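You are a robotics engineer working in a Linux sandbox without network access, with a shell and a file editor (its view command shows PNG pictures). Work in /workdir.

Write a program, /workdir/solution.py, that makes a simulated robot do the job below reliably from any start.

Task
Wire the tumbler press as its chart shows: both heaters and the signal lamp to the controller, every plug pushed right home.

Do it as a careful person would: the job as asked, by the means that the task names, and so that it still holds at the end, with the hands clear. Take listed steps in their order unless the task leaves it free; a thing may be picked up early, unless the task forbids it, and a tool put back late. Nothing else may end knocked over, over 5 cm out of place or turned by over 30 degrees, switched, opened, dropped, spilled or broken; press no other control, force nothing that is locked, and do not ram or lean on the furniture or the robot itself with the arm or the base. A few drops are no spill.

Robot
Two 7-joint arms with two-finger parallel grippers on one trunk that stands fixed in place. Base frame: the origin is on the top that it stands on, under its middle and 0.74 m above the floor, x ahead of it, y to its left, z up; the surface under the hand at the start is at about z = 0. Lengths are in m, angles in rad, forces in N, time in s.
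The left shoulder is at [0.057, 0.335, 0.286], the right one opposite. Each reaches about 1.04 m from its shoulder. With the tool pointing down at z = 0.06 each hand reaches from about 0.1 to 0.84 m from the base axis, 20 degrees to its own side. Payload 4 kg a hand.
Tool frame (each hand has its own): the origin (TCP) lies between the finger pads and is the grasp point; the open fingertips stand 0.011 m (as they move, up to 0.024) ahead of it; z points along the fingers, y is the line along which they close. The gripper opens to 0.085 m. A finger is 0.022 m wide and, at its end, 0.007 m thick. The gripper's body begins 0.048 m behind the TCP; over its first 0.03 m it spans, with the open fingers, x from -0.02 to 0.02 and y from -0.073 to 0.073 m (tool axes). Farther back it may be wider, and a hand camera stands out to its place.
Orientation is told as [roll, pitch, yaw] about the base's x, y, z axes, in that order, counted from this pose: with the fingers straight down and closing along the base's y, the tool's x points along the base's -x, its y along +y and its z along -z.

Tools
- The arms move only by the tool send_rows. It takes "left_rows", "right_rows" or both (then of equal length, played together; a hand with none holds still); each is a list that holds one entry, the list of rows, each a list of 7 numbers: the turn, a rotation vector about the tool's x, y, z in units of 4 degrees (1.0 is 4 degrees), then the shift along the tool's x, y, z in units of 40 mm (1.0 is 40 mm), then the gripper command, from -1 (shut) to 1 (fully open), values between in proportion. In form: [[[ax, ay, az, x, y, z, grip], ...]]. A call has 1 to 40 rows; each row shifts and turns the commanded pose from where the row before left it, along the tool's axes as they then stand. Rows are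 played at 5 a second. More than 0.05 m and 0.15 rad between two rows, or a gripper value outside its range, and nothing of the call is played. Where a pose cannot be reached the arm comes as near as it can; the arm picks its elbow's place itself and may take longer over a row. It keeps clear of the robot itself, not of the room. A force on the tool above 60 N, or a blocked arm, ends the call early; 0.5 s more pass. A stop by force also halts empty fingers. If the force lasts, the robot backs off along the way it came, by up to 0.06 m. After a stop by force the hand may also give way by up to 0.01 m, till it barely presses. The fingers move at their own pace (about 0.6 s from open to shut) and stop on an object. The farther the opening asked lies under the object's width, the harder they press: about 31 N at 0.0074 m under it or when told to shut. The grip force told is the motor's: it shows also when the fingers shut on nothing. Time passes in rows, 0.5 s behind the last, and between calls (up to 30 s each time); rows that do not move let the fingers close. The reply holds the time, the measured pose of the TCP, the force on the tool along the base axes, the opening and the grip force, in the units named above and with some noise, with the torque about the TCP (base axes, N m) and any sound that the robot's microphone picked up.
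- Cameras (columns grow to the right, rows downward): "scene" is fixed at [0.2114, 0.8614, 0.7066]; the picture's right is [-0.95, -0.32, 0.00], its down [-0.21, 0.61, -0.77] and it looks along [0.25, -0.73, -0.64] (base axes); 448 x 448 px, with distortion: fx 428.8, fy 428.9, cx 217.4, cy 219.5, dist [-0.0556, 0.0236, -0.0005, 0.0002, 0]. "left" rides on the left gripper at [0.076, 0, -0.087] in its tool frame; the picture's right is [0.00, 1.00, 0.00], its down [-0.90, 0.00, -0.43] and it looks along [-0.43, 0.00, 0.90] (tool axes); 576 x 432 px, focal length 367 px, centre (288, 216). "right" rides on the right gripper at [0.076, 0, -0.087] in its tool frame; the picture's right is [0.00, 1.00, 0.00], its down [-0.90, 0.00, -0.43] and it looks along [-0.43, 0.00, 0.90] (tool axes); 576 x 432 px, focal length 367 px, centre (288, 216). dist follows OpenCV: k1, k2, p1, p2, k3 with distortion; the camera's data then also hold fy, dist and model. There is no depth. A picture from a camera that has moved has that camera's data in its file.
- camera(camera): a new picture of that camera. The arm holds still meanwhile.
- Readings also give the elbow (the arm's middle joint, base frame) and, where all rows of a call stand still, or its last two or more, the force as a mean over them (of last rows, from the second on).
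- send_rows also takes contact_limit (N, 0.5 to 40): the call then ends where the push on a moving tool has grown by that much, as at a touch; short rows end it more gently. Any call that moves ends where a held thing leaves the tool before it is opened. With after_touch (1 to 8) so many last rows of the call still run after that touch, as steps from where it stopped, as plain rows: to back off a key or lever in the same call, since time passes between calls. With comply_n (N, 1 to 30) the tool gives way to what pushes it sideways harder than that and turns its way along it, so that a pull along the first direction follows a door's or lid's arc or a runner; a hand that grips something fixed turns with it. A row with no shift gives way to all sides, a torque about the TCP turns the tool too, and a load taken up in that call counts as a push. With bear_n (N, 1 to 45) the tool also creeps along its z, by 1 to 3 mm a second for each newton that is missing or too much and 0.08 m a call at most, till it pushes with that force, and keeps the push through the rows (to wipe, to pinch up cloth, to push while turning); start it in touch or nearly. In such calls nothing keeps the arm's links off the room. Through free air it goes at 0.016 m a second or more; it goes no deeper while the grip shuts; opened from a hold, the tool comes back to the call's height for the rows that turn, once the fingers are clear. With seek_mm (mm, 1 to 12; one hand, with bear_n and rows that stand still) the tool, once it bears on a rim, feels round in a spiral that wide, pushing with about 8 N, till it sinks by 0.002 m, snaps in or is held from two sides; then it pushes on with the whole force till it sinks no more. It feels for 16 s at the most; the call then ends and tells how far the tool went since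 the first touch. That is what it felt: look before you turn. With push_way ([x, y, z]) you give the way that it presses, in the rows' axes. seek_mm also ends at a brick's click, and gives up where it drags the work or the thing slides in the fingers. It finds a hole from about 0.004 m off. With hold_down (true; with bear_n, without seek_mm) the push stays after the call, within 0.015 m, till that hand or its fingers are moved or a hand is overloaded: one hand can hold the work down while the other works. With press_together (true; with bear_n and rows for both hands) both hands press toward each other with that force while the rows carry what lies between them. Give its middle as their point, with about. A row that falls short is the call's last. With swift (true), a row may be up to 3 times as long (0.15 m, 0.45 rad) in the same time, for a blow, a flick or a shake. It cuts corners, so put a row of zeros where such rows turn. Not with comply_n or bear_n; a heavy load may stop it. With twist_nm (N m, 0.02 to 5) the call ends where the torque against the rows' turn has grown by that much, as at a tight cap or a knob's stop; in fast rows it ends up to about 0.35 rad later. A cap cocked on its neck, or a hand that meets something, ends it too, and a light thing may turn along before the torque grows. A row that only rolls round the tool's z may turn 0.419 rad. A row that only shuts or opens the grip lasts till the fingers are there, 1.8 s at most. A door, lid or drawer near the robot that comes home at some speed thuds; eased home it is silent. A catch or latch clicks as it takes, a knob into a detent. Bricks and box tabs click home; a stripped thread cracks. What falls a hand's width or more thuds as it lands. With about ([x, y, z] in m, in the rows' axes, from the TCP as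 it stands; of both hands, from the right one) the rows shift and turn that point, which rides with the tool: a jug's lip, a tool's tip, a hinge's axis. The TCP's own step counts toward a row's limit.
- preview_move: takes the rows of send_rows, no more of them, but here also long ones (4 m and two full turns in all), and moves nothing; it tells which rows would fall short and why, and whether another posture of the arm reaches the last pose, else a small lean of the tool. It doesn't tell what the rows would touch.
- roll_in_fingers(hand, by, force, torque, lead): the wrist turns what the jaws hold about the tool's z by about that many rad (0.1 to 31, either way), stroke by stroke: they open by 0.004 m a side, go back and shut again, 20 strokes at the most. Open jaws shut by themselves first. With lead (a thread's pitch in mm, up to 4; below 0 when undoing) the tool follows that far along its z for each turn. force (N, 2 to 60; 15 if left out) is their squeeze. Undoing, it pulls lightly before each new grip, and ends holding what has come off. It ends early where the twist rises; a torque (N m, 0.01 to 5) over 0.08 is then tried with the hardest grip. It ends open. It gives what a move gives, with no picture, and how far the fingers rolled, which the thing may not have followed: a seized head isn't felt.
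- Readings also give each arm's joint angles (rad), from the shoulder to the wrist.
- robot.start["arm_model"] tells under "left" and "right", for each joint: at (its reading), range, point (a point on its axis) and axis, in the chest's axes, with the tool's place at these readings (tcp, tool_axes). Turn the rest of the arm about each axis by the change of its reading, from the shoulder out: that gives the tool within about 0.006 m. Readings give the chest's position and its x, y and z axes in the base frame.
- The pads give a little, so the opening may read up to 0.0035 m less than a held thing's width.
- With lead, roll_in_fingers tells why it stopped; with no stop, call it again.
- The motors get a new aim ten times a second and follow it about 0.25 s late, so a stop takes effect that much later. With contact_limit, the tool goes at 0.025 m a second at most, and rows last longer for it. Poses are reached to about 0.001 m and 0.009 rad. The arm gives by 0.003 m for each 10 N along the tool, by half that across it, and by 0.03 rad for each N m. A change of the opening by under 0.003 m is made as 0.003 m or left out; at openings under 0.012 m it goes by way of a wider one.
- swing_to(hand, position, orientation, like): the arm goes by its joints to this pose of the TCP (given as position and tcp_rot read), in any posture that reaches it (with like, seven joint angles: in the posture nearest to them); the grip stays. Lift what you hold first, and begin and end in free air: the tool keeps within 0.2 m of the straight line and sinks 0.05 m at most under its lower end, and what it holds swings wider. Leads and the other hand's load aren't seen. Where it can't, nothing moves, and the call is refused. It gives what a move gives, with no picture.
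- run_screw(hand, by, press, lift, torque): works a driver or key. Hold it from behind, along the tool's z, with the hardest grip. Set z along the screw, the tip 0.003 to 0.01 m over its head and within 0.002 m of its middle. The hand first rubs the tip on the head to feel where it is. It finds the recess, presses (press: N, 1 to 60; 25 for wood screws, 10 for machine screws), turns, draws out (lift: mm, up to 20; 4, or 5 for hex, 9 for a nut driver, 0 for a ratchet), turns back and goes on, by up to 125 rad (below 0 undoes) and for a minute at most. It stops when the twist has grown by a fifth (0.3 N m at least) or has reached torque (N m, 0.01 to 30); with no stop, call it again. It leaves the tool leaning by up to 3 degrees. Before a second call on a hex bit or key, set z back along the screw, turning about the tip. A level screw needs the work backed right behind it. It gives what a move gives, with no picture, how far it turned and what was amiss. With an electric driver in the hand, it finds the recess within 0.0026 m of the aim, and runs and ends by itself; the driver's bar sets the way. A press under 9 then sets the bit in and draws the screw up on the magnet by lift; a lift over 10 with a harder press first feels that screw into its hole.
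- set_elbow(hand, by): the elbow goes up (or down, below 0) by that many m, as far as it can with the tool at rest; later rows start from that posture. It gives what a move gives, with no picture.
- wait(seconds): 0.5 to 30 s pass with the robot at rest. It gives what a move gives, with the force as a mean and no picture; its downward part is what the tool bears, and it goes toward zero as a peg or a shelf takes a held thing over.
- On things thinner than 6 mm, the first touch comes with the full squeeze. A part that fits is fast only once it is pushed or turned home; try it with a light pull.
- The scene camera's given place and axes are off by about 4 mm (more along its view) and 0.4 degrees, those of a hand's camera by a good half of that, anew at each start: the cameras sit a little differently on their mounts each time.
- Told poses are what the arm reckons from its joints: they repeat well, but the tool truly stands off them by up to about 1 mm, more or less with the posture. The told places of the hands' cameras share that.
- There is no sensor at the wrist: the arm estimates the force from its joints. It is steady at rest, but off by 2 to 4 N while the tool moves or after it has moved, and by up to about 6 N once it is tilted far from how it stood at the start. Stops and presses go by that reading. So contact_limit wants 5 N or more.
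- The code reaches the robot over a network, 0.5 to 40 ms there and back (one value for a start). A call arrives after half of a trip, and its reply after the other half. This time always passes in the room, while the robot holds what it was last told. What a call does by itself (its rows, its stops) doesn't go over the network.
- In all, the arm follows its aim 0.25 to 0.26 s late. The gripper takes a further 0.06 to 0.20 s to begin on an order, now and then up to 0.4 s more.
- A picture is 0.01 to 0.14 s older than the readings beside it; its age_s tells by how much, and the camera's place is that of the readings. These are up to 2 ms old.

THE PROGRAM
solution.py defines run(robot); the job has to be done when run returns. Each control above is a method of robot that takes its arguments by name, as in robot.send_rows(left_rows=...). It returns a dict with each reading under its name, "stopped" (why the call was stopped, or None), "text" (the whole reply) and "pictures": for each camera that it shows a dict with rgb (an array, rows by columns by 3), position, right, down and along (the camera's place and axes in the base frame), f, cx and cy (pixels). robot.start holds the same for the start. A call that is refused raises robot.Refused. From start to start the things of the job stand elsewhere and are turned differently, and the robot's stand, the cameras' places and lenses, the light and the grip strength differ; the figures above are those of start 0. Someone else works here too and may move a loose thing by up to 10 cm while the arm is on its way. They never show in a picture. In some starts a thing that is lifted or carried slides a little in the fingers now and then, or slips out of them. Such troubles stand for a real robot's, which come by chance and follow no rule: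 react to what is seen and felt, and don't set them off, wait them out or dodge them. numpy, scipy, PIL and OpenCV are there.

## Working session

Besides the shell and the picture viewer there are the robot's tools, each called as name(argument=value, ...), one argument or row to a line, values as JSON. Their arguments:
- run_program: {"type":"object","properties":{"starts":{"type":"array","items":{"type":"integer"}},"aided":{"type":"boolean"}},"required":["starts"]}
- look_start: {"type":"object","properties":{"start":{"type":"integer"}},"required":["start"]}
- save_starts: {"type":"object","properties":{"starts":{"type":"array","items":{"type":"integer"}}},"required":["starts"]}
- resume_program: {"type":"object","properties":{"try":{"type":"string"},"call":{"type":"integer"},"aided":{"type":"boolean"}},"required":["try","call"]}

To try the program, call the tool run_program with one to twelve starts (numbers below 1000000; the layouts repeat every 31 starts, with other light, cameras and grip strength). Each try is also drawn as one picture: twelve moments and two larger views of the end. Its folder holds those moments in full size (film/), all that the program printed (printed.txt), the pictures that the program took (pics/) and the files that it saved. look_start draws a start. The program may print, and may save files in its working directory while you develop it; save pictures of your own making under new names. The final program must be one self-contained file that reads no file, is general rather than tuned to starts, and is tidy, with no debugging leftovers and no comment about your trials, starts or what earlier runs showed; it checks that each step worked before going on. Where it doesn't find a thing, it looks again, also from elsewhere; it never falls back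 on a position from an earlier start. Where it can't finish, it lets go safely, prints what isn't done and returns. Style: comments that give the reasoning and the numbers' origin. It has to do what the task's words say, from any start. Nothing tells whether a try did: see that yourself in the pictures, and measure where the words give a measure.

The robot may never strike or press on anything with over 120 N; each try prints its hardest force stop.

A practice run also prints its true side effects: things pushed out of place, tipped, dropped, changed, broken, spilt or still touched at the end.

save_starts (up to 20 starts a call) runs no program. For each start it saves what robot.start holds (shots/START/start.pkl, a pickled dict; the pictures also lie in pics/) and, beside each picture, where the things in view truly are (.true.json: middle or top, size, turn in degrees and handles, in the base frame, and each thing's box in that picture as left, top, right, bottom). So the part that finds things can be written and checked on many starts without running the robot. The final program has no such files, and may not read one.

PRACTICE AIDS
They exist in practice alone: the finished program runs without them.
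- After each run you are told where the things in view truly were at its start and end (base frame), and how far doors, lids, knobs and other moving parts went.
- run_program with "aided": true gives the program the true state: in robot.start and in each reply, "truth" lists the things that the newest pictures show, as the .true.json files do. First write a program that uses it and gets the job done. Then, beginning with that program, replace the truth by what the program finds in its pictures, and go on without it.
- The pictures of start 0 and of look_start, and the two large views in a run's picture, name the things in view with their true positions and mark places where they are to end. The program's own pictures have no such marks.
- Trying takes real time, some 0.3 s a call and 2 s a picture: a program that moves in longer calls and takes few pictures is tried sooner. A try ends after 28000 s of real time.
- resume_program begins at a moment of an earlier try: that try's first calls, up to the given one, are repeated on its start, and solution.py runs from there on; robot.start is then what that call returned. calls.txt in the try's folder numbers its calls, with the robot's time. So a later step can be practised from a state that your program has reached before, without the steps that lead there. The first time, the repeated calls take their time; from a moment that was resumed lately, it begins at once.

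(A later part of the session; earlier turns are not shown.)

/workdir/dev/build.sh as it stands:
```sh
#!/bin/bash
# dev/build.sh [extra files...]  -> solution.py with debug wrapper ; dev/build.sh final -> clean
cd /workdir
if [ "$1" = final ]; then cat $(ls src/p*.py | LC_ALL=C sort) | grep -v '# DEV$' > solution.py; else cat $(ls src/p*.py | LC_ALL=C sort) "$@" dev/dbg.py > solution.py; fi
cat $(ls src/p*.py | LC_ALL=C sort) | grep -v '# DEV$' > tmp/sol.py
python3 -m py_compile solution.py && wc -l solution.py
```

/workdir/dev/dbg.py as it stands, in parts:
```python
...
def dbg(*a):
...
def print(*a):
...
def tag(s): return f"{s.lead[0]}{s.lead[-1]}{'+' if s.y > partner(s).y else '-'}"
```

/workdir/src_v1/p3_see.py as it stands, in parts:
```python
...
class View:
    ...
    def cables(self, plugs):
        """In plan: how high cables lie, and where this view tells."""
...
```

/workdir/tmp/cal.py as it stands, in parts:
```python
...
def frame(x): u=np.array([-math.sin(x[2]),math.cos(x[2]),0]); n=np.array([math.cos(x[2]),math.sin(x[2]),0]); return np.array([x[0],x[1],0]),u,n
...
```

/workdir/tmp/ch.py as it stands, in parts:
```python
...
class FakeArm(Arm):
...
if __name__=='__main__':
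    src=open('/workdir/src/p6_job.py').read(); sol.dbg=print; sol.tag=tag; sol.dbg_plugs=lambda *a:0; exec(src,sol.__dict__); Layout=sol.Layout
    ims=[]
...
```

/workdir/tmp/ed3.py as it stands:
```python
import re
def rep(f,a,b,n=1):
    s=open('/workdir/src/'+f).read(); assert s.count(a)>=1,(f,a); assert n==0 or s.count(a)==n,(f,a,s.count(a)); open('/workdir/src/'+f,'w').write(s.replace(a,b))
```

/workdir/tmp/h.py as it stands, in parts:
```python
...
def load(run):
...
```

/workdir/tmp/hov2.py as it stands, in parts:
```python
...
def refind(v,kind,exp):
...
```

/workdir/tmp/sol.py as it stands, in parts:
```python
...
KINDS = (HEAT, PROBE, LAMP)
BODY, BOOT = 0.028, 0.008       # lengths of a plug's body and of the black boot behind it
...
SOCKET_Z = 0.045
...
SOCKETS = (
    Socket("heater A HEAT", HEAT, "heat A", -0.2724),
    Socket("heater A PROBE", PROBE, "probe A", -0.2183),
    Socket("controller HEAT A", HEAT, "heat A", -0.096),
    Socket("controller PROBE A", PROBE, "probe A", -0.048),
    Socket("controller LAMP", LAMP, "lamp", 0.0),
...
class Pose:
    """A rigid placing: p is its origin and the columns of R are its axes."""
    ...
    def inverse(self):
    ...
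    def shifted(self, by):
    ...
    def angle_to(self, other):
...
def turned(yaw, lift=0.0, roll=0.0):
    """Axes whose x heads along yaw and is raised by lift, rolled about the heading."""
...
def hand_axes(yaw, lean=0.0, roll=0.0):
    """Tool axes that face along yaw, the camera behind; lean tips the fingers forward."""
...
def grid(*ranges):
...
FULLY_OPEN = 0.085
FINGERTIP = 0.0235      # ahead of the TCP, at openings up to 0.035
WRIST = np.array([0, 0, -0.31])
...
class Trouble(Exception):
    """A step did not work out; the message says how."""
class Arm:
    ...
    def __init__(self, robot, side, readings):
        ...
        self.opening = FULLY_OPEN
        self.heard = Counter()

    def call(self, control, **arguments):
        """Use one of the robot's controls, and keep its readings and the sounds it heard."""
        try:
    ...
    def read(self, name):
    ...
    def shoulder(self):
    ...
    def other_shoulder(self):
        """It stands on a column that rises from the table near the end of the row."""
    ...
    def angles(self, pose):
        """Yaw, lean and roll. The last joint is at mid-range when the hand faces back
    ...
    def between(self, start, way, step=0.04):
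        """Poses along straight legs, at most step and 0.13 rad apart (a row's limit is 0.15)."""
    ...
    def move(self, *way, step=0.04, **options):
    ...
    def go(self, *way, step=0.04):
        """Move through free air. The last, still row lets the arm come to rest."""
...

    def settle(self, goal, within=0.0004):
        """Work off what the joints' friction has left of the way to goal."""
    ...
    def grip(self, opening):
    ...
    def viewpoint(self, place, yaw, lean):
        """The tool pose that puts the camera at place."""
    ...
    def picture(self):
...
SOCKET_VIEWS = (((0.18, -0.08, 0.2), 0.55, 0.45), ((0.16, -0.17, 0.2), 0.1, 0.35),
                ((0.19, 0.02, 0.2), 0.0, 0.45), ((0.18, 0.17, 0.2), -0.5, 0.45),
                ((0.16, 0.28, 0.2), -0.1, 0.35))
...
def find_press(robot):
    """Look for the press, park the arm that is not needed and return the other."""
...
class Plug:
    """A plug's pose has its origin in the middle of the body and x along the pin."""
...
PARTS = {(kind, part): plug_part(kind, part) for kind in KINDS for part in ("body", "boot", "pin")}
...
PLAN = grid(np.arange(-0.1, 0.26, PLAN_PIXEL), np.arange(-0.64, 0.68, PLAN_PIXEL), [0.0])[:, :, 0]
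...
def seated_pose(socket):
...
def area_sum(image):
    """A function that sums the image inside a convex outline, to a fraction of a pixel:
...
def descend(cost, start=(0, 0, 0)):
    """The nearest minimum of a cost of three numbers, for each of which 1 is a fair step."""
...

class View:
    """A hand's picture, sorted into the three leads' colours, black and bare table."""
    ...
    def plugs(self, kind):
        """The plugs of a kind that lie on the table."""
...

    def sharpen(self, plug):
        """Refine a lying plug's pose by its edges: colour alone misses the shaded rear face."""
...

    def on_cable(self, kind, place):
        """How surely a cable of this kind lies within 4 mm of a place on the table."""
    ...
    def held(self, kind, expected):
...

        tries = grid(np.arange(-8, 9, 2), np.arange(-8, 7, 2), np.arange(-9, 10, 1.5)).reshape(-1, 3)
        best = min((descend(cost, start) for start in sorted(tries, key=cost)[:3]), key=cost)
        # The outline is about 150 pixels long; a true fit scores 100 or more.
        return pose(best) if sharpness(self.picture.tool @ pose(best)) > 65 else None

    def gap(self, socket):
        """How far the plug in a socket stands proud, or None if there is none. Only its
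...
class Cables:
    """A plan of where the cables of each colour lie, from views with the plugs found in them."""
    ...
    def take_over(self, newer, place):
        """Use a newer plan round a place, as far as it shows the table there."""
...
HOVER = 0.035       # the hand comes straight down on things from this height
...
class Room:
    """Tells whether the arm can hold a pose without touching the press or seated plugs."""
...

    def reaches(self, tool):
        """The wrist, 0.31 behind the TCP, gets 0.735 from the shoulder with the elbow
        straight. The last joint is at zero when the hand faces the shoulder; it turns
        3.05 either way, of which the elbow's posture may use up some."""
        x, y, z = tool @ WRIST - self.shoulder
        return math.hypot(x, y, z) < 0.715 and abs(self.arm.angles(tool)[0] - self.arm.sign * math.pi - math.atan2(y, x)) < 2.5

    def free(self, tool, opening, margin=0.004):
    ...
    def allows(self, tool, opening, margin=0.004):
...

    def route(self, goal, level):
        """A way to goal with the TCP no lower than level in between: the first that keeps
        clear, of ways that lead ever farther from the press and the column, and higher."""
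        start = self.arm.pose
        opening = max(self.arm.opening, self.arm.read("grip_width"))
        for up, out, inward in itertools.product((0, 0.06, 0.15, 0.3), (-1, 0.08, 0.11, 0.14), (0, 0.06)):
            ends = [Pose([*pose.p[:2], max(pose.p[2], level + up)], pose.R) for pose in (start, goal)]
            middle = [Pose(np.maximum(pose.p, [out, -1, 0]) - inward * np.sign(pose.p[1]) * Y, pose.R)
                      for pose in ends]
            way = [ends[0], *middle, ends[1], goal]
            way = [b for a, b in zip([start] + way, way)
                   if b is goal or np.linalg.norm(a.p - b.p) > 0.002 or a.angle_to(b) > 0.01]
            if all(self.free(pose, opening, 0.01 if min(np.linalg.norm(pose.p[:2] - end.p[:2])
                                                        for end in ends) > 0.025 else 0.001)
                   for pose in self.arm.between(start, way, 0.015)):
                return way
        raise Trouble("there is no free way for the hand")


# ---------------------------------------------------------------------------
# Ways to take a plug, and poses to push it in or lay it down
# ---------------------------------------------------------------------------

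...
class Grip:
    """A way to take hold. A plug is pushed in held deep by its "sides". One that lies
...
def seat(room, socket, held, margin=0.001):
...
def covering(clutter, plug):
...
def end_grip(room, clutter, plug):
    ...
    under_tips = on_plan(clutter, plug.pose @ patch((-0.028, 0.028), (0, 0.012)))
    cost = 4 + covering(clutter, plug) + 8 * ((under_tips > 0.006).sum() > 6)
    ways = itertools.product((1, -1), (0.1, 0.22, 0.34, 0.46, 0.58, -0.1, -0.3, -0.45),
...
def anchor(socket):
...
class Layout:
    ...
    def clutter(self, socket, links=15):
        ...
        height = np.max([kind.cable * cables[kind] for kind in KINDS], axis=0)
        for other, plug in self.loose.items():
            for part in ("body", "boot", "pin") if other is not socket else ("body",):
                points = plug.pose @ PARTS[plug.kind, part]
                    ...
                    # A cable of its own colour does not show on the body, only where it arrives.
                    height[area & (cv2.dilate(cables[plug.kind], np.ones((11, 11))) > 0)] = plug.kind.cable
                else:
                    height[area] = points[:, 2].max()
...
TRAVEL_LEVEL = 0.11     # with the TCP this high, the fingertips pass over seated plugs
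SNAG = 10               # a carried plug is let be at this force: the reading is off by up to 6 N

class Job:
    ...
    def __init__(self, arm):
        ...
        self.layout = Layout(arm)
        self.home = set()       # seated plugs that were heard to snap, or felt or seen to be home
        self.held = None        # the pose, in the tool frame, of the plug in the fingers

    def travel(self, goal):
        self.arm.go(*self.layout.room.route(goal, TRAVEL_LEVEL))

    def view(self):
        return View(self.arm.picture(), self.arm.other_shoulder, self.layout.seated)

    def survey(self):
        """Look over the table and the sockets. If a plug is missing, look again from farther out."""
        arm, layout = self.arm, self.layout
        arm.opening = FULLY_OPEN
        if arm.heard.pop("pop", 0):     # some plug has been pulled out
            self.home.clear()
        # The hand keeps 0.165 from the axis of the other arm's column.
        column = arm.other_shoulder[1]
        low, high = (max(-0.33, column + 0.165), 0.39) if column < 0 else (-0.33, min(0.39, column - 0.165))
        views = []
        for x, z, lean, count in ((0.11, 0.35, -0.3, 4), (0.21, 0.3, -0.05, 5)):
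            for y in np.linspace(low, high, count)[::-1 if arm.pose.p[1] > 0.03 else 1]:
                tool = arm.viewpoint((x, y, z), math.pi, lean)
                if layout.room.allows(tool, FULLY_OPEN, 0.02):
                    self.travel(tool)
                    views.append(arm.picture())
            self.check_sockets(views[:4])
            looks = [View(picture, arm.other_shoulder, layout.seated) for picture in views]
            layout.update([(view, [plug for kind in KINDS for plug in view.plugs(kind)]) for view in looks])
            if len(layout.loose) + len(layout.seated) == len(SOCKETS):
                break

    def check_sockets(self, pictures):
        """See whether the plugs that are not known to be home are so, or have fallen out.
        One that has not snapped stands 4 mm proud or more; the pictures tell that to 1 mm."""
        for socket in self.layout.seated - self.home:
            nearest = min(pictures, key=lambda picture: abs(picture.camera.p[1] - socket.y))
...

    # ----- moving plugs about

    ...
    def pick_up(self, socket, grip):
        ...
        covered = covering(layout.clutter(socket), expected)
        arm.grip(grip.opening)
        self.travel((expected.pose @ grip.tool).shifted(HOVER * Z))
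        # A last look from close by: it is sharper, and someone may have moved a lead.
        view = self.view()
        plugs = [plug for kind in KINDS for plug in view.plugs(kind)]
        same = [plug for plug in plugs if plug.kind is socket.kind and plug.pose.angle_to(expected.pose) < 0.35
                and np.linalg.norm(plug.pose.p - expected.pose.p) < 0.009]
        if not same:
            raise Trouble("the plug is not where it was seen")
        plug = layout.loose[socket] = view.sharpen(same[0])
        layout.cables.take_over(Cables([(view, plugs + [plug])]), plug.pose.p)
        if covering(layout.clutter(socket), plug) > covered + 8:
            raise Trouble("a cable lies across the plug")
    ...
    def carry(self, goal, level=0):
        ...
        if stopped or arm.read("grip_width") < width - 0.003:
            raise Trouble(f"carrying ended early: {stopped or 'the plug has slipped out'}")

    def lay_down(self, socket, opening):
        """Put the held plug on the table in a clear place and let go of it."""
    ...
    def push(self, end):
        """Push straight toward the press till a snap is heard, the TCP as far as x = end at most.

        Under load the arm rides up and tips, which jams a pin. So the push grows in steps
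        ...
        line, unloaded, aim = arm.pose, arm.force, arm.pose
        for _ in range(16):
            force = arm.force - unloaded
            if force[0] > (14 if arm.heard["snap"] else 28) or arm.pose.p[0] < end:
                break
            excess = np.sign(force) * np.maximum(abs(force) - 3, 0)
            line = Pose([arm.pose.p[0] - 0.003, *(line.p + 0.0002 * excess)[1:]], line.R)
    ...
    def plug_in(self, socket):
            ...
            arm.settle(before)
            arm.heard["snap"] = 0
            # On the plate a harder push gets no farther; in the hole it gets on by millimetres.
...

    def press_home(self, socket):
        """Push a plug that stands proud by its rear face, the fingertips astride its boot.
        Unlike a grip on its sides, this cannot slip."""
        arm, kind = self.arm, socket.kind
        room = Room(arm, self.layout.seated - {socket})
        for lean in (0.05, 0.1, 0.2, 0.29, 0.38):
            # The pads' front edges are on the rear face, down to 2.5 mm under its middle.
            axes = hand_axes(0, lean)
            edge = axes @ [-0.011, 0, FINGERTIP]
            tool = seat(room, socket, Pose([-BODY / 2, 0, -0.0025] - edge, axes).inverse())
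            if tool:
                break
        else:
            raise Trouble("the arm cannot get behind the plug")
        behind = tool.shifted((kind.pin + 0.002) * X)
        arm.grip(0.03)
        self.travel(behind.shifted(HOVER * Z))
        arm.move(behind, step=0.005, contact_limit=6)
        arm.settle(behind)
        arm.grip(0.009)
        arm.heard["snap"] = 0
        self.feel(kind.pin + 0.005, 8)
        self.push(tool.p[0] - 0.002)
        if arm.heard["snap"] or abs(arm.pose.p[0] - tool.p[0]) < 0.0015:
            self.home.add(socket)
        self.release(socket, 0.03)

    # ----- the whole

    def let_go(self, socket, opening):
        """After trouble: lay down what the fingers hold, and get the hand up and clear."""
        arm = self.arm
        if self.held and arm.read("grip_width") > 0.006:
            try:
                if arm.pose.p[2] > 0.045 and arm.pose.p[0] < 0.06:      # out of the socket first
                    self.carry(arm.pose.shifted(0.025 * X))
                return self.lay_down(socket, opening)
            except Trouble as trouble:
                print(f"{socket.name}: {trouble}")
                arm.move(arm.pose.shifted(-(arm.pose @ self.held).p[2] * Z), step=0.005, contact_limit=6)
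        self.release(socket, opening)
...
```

```bash
cd /workdir; cat > tmp/e.py <<'E'
from ed3 import rep
# --- elbow and reach
rep('p1_core.py','''    def settle(self, goal''','''    def lift_elbow(self):
        """Keep the upper arm off the chart, which it grazes with the elbow at z = 0.35."""
        height = self.read("elbow")[2]
        if height < 0.44:
            self.call("set_elbow", hand=self.side, by=0.47 - height)

    def settle(self, goal''')
rep('p5_plan.py','''    def reaches(self, tool):
        """The wrist, 0.31 behind the TCP, gets 0.735 from the shoulder with the elbow
        straight. The last joint is at zero when the hand faces the shoulder; it turns
        3.05 either way, of which the elbow's posture may use up some."""
        x, y, z = tool @ WRIST - self.shoulder
        return math.hypot(x, y, z) < 0.715 and abs(self.arm.angles(tool)[0] - self.arm.sign * math.pi - math.atan2(y, x)) < 2.5
''','''    def stretch(self, tool):
        """How far the wrist is from the shoulder. At 0.739 the arm is straight, and rests on the chart."""
        return np.linalg.norm(tool @ WRIST - self.shoulder)

    def reaches(self, tool):
        """The last joint is at zero when the hand faces the shoulder; it turns 3.05
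        either way, of which the elbow's posture may use up some."""
        x, y, _ = tool @ WRIST - self.shoulder
        twist = self.arm.angles(tool)[0] - self.arm.sign * math.pi - math.atan2(y, x)
        return self.stretch(tool) < 0.715 and abs(twist) < 2.5
''')
s=open('/workdir/src/p5_plan.py').read()
a=s.index('    def route(self'); b=s.index('        raise Trouble("there is no free way')
s=s[:a]+'''    def route(self, goal, level):
        """A way to goal with the TCP no lower than level in between: the first that keeps
        clear and within reach, of ways that lead ever farther from the press, nearer to its
        middle, and higher. The hand turns on the way across, or after it, or before it."""
        start = self.arm.pose
        opening = max(self.arm.opening, self.arm.read("grip_width"))
        longest = max(0.727, self.stretch(start) + 0.003)
        for up, out, inward, turn in itertools.product((0, 0.06, 0.15, 0.3), (-1, 0.08, 0.11, 0.14),
                                                       (0, 0.06, 0.12), range(3)):
            ends = [Pose([*pose.p[:2], max(pose.p[2], level + up)], pose.R) for pose in (start, goal)]
            first, last = (Pose(np.maximum(pose.p, [out, -1, 0]) - inward * np.sign(pose.p[1]) * Y, pose.R)
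                           for pose in ends)
            way = [ends[0], first, (first, Pose(last.p, first.R), Pose(first.p, last.R))[turn], last, ends[1], goal]
            way = [b for a, b in zip([start] + way, way)
                   if b is goal or np.linalg.norm(a.p - b.p) > 0.002 or a.angle_to(b) > 0.01]
            # Straight over the start and the goal, the room is what it is.
            if all(self.stretch(pose) < longest
                   and self.free(pose, opening, 0.01 if min(np.linalg.norm(pose.p[:2] - end.p[:2])
                                                            for end in ends) > 0.025 else 0.001)
                   for pose in self.arm.between(start, way, 0.015)):
                return way
'''+s[b:]
open('/workdir/src/p5_plan.py','w').write(s)
rep('p7_job.py','''        self.arm.go(*self.layout.room.route(goal, TRAVEL_LEVEL))
''','''        self.arm.go(*self.layout.room.route(goal, TRAVEL_LEVEL))
        self.arm.lift_elbow()
''')
rep('p7_job.py','''            raise Trouble(f"carrying ended early: {stopped or 'the plug has slipped out'}")
''','''            raise Trouble(f"carrying ended early: {stopped or 'the plug has slipped out'}")
        arm.lift_elbow()
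''')
# --- refind
s=open('/workdir/src/p3_see.py').read()
a=s.index('    def sharpen(self'); b=s.index('    def on_cable(')
s=s[:a]+'''    def refind(self, plug):
        """A lying plug's pose from close by, or None if it is no longer there. It goes by
        edges, as colour misses the shaded rear face and fades in the hand's shadow."""
        sharpness = self.sharpness(plug.kind, ~self.fingers)

        def pose(v):
            return plug.pose @ Pose([0.001 * v[0], 0.001 * v[1], 0], turned(0.04 * v[2]))

        def cost(v):
            return 3 * math.sqrt(1 + np.dot(v, v)) - sharpness(pose(v))

        best = pose(search(cost, np.arange(-6, 7, 2), np.arange(-6, 7, 1.5), np.arange(-6, 7, 2)))
        outline = self.picture.outline(best @ PARTS[plug.kind, "body"])
        share = area_sum(self.colour[plug.kind])(outline) / cv2.contourArea(outline)
        dbg("refind", round(share, 2))  # DEV
        return Plug(plug.kind, best, plug.fit) if share > 0.42 else None

'''+s[b:]
open('/workdir/src/p3_see.py','w').write(s)
rep('p3_see.py','''class View:''','''def search(cost, *ranges):
    """The lowest of the minima that lie nearest to the three best points of a grid."""
    return min((descend(cost, start) for start in sorted(grid(*ranges).reshape(-1, 3), key=cost)[:3]), key=cost)


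class View:''')
rep('p3_see.py','''        tries = grid(np.arange(-8, 9, 2), np.arange(-8, 7, 2), np.arange(-9, 10, 1.5)).reshape(-1, 3)
        best = min((descend(cost, start) for start in sorted(tries, key=cost)[:3]), key=cost)
''','''        best = search(cost, np.arange(-8, 9, 2), np.arange(-8, 7, 2), np.arange(-9, 10, 1.5))
''')
rep('p7_job.py','''        plugs = [plug for kind in KINDS for plug in view.plugs(kind)]
        same = [plug for plug in plugs if plug.kind is socket.kind and plug.pose.angle_to(expected.pose) < 0.35
                and np.linalg.norm(plug.pose.p - expected.pose.p) < 0.009]
        if not same:
            raise Trouble("the plug is not where it was seen")
        plug = layout.loose[socket] = view.sharpen(same[0])
        layout.cables.take_over(Cables([(view, plugs + [plug])]), plug.pose.p)
''','''        plug = view.refind(expected)
        if plug is None:
            raise Trouble("the plug is not where it was seen")
        layout.loose[socket] = plug
        layout.cables.take_over(Cables([(view, list(layout.loose.values()))]), plug.pose.p)
''')
# --- raised cables
rep('p6_job.py','''        for other, plug in self.loose.items():
            for part in''','''        for other in self.seated:       # these cables hang in the air for their first 55 mm
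            hanging = np.linalg.norm(PLAN[..., :2] - anchor(other), axis=-1) < 0.04
            height[hanging & (cv2.dilate(cables[other.kind], np.ones((7, 7))) > 0)] = SOCKET_Z
        for other, plug in self.loose.items():
            for part in''')
rep('p6_job.py','''                    height[area & (cv2.dilate(cables[plug.kind], np.ones((11, 11))) > 0)] = plug.kind.cable
''','''                    crossed = area & (cv2.dilate(cables[plug.kind], np.ones((11, 11))) > 0)
                    height[crossed] = np.maximum(height[crossed], plug.kind.cable)
''')
rep('p5_plan.py','cost = 4 + covering(clutter, plug) + 8 * ((under_tips','cost = 5 + covering(clutter, plug) + 10 * ((under_tips')
# --- checks by sight and touch
s=open('/workdir/src/p3_see.py').read()
a=s.index('    def gap(self')
s=s[:a]+'''    def looks_home(self, socket):
        """Whether a plug shows in the socket, less than 2 mm proud (one that has not snapped
        in stands out by 4). Only its rear half counts, which is seen against the table."""
        sharpness = self.sharpness(socket.kind, self.table)
        gap = max(np.arange(-0.002, socket.kind.pin, 0.0005),
                  key=lambda gap: sharpness(seated_pose(socket).shifted(gap * X)))
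        pose = seated_pose(socket).shifted(gap * X)
        outline = self.picture.outline(pose @ PARTS[socket.kind, "body"])
        share = area_sum(self.colour[socket.kind] * self.table)(outline) / (area_sum(1.0 * self.table)(outline) + 1)
        if gap > 0.0012 or not (share > 0.55 or sharpness(pose) > 25): dbg("gap", socket.name, round(gap * 1000, 1), round(share, 2), round(sharpness(pose)))  # DEV
        return gap < 0.0018 and (share > 0.55 or sharpness(pose) > 25)
'''
open('/workdir/src/p3_see.py','w').write(s)
s=open('/workdir/src/p7_job.py').read()
a=s.index('    def survey(self'); b=s.index('    # ----- moving plugs about')
s=s[:a]+'''    def survey(self):
        """Look over the table and the sockets. If a plug is missing, look again from farther out."""
        arm, layout = self.arm, self.layout
        # The hand keeps 0.165 from the axis of the other arm's column.
        column = arm.other_shoulder[1]
        low, high = (max(-0.33, column + 0.165), 0.39) if column < 0 else (-0.33, min(0.39, column - 0.165))
        looks = []
        for x, z, lean, count in ((0.11, 0.35, -0.3, 4), (0.21, 0.3, -0.05, 5)):
            for y in np.linspace(low, high, count)[::-1 if arm.pose.p[1] > 0.03 else 1]:
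                tool = arm.viewpoint((x, y, z), math.pi, lean)
                if layout.room.allows(tool, FULLY_OPEN, 0.02):
                    self.travel(tool)
                    if arm.opening < FULLY_OPEN:        # open fingers hide the least
                        arm.grip(FULLY_OPEN)
                    view = self.view()
                    looks.append((view, [plug for kind in KINDS for plug in view.plugs(kind)]))
            layout.update(looks)
            if len(layout.loose) + len(layout.seated) == len(SOCKETS):
                break
        # A cable may hide a plug, so a bad look only calls for a check by touch.
        for socket in layout.seated:
            nearest = min((view for view, _ in looks[:4]), key=lambda view: abs(view.picture.camera.p[1] - socket.y))
            if layout.tries[socket, "rear"] < 3 and not nearest.looks_home(socket):
                self.home.discard(socket)

'''+s[b:]
a=s.index('    def press_home(self'); 
s=s[:a]+'''    def press_home(self, socket):
        """Push a plug by its rear face, the fingertips astride its boot. Unlike a grip on its
        sides this cannot slip, so where the hand stops tells how deep the plug is."""
        arm, layout, kind = self.arm, self.layout, socket.kind
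        room = Room(arm, layout.seated - {socket})
        for lean in (0.05, 0.1, 0.18, 0.25, 0.32):
            # The pads' front edges are on the rear face, down to 2.5 mm under its middle.
            axes = hand_axes(0, lean)
            edge = axes @ [-0.011, 0, FINGERTIP]
            tool = seat(room, socket, Pose([-BODY / 2, 0, -0.0025] - edge, axes).inverse(), 0.003)
            if tool:
                break
        else:
            raise Trouble("the arm cannot get behind the plug")
        behind = tool.shifted((kind.pin + 0.002) * X)
        self.travel(behind.shifted(HOVER * Z))
        arm.move(behind, step=0.005, contact_limit=6)
        arm.settle(behind, 0.0007)
        arm.grip(0.009)
        arm.heard["snap"] = 0
        self.feel(kind.pin + 0.008, 8)
        if arm.pose.p[0] < tool.p[0] - 0.004:
            layout.seated.remove(socket)
            layout.tries[socket, "rear"] = 0
            raise Trouble("the plug has come out")
        self.push(tool.p[0] + 0.0003)
        dbg("pressed to", (arm.pose.p - tool.p) * 1000)  # DEV
        if not arm.heard["snap"] and arm.pose.p[0] > tool.p[0] + 0.0015:
            raise Trouble("the plug does not go right home")
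        self.home.add(socket)
        self.release(socket, ASTRIDE)

    # ----- the whole

    def let_go(self, socket, opening):
        """After trouble: lay down what the fingers hold, and get the hand up and clear."""
        arm = self.arm
        if self.held and arm.grip(0) > 0.008:
            try:
                if arm.pose.p[2] > 0.045 and arm.pose.p[0] < 0.06:      # out of the socket first
                    self.carry(arm.pose.shifted(0.025 * X))
                return self.lay_down(socket, opening)
            except Trouble as trouble:
                print(f"{socket.name}: {trouble}")
                arm.move(arm.pose.shifted(-(arm.pose @ self.held).p[2] * Z), step=0.005, contact_limit=6)
        self.release(socket, opening)

    def attempt(self, socket, grip):
        """Take one step with a plug. However it goes, the hand ends empty and lifted."""
        dbg("=====", tag(socket), grip.by, round(grip.cost, 1))  # DEV
        self.layout.tries[socket, grip.by] += 1
        try:
            self.arm.grip(grip.opening)
            if grip.by == "rear":
                self.press_home(socket)
            elif grip.by == "cable":
                self.drag(socket, grip)
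            else:
                self.pick_up(socket, grip)
                if grip.by == "sides":
                    self.plug_in(socket)
                else:
                    self.lay_down(socket, grip.opening)
        except Trouble as trouble:
            print(f"{socket.name}: {trouble}")
            self.let_go(socket, grip.opening)

    def step(self):
        """Do what the last survey calls for; False if there is nothing more to be done."""
        layout = self.layout
        if not any(layout.tries[socket, "rear"] < 4 for socket in layout.seated - self.home):
            choice = layout.choose()
            if choice:
                self.attempt(*choice)
                self.gone_over = False
                return True
            if self.gone_over:
                return False
            # A tug on a cable can draw a plug out by 2 mm without a sound: press them all again.
            self.gone_over = True
            self.home.clear()
        for socket in SOCKETS:
            if socket in layout.seated - self.home:
                self.attempt(socket, Grip("rear", None, ASTRIDE, 0))
        return True

    def work(self):
        for _ in range(60):
            try:
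                self.survey()
                if not self.step():
                    return
            except Trouble as trouble:
                print(trouble)
                self.arm.move(self.arm.pose.shifted(HOVER * Z), step=0.01, contact_limit=SNAG)


def run(robot):
    home = set()
    try:
        job = Job(find_press(robot))
        home = job.home
        job.work()
    except Trouble as trouble:
        print(trouble)
    missing = [socket.name for socket in SOCKETS if socket not in home]
    print("Not done: " + ", ".join(missing) if missing else "All ten plugs are home.")
'''
open('/workdir/src/p7_job.py','w').write(s)
rep('p7_job.py','''        arm.grip(grip.opening)
        self.travel(''','''        self.travel(''',2)
rep('p7_job.py','''        self.held = None        # the pose''','''        self.gone_over = False  # all plugs have been pressed again since the last one was moved
        self.held = None        # the pose''')
rep('p7_job.py','''seated plugs that were heard to snap, or felt or seen to be home''','''seated plugs that were heard to snap in, or felt to be home''')
rep('p7_job.py','''SNAG = 10 ''','''ASTRIDE = 0.03          # the opening with which the fingers come down round a seated plug's cable
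SNAG = 10 ''')
rep('p7_job.py','''        """Push straight toward the press till a snap is heard, the TCP as far as x = end at most.
''','''        """Push firmly toward the press, till a snap is heard or the TCP has got to x = end.
''')
rep('p7_job.py','''        for _ in range(16):
            force = arm.force - unloaded
            if force[0] > (14 if arm.heard["snap"] else 28) or arm.pose.p[0] < end:
                break
''','''        for _ in range(10):
            force = arm.force - unloaded
            if force[0] > (14 if arm.heard["snap"] or arm.pose.p[0] < end else 27):
                break
''')
rep('p1_core.py','''        self.heard = Counter()
''','''        self.snapped = False
''')
rep('p1_core.py','''        self.heard.update(re.findall(r"\\b(?:snap|pop)\\b", reply["text"]))
''','''        self.snapped |= bool(re.search(r"\\bsnap\\b", reply["text"]))
''')
rep('p1_core.py','''and keep its readings and the sounds it heard."""''','''keep its readings, and note if a snap was heard."""''')
rep('p7_job.py','arm.heard["snap"] = 0','arm.snapped = False',0)
rep('p7_job.py','arm.heard["snap"]','arm.snapped',0)
E
cd tmp; python3 e.py; cd ..; dev/build.sh; python3 -m pyflakes tmp/sol.py 2>&1 | head
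```

```text
1724 solution.py
python3.13: No module named pyflakes
```

```bash
cd /workdir; sed -i 's/axes).inverse(), 0.003)/axes).inverse(), 0.007)/' src/p7_job.py; dev/build.sh; cd tmp; cat > seatchk.py <<'E'
from ch import *
import glob
seen=set()
for d in sorted(glob.glob('/workdir/runs/020_*')+glob.glob('/workdir/runs/019_*')):
    r=d.split('/')[-1]
    p=load(r)[-1]; arm=FakeArm(p); key=tuple(np.round(arm.frame.p[:2],2).tolist())
    if key in seen: continue
    seen.add(key); out=[]
    for s in SOCKETS:
        room=Room(arm,set(SOCKETS)-{s}); res=None
        for lean in (0.05, 0.1, 0.18, 0.25, 0.32):
            axes = hand_axes(0, lean); edge = axes @ [-0.011, 0, FINGERTIP]
            tool = seat(room, s, Pose([-BODY / 2, 0, -0.0025] - edge, axes).inverse(), 0.007)
            if tool: res=f"{lean}/{arm.angles(tool)[2]:.1f}"; break
        out.append(res)
    print(r,key,out,[round(room.stretch(arm.viewpoint(pl,math.pi+t,l)),3).item() for pl,t,l in SOCKET_VIEWS])
E
python3 seatchk.py
```

```text
1724 solution.py
019_start0 (0.4, -0.06) ['0.05/0.0', '0.05/0.0', '0.05/0.0', '0.05/0.0', '0.05/0.0', '0.05/0.0', '0.05/0.0', '0.05/0.0', '0.05/0.0', '0.05/0.0'] [0.672, 0.661, 0.677, 0.672, 0.666]
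019_start1 (0.4, -0.13) ['0.05/0.0', '0.05/0.0', '0.05/0.0', '0.05/0.0', '0.05/0.0', '0.05/0.0', '0.05/0.0', '0.05/0.0', '0.05/0.0', '0.05/0.0'] [0.635, 0.635, 0.633, 0.618, 0.605]
019_start2 (0.47, -0.13) ['0.05/0.0', '0.05/0.0', '0.05/0.0', '0.05/0.0', '0.05/0.0', '0.05/0.0', '0.05/0.0', '0.05/0.0', '0.05/0.0', '0.05/0.0'] [0.696, 0.701, 0.689, 0.664, 0.639]
020_start11 (0.3, 0.02) ['0.05/0.0', '0.05/0.0', '0.05/0.0', '0.05/0.0', '0.05/0.0', '0.05/0.0', '0.05/0.0', '0.05/0.0', '0.05/0.0', '0.05/0.0'] [0.625, 0.618, 0.629, 0.624, 0.62]
020_start12 (0.37, 0.09) ['0.05/0.0', '0.05/0.0', '0.05/0.0', '0.05/0.0', '0.05/0.0', '0.05/0.0', '0.05/0.0', '0.05/0.0', '0.05/0.0', '0.05/0.0'] [0.614, 0.589, 0.631, 0.648, 0.663]
020_start14 (0.37, 0.02) ['0.05/0.0', '0.05/0.0', '0.05/0.0', '0.05/0.0', '0.05/0.0', '0.05/0.0', '0.05/0.0', '0.05/0.0', '0.05/0.0', '0.05/0.0'] [0.666, 0.648, 0.677, 0.681, 0.684]
020_start8 (0.44, -0.09) ['0.05/0.0', '0.05/0.0', '0.05/0.0', '0.05/0.0', '0.05/0.0', '0.05/0.0', '0.05/0.0', '0.05/0.0', '0.05/0.0', '0.05/0.0'] [0.682, 0.68, 0.681, 0.666, 0.651]
```

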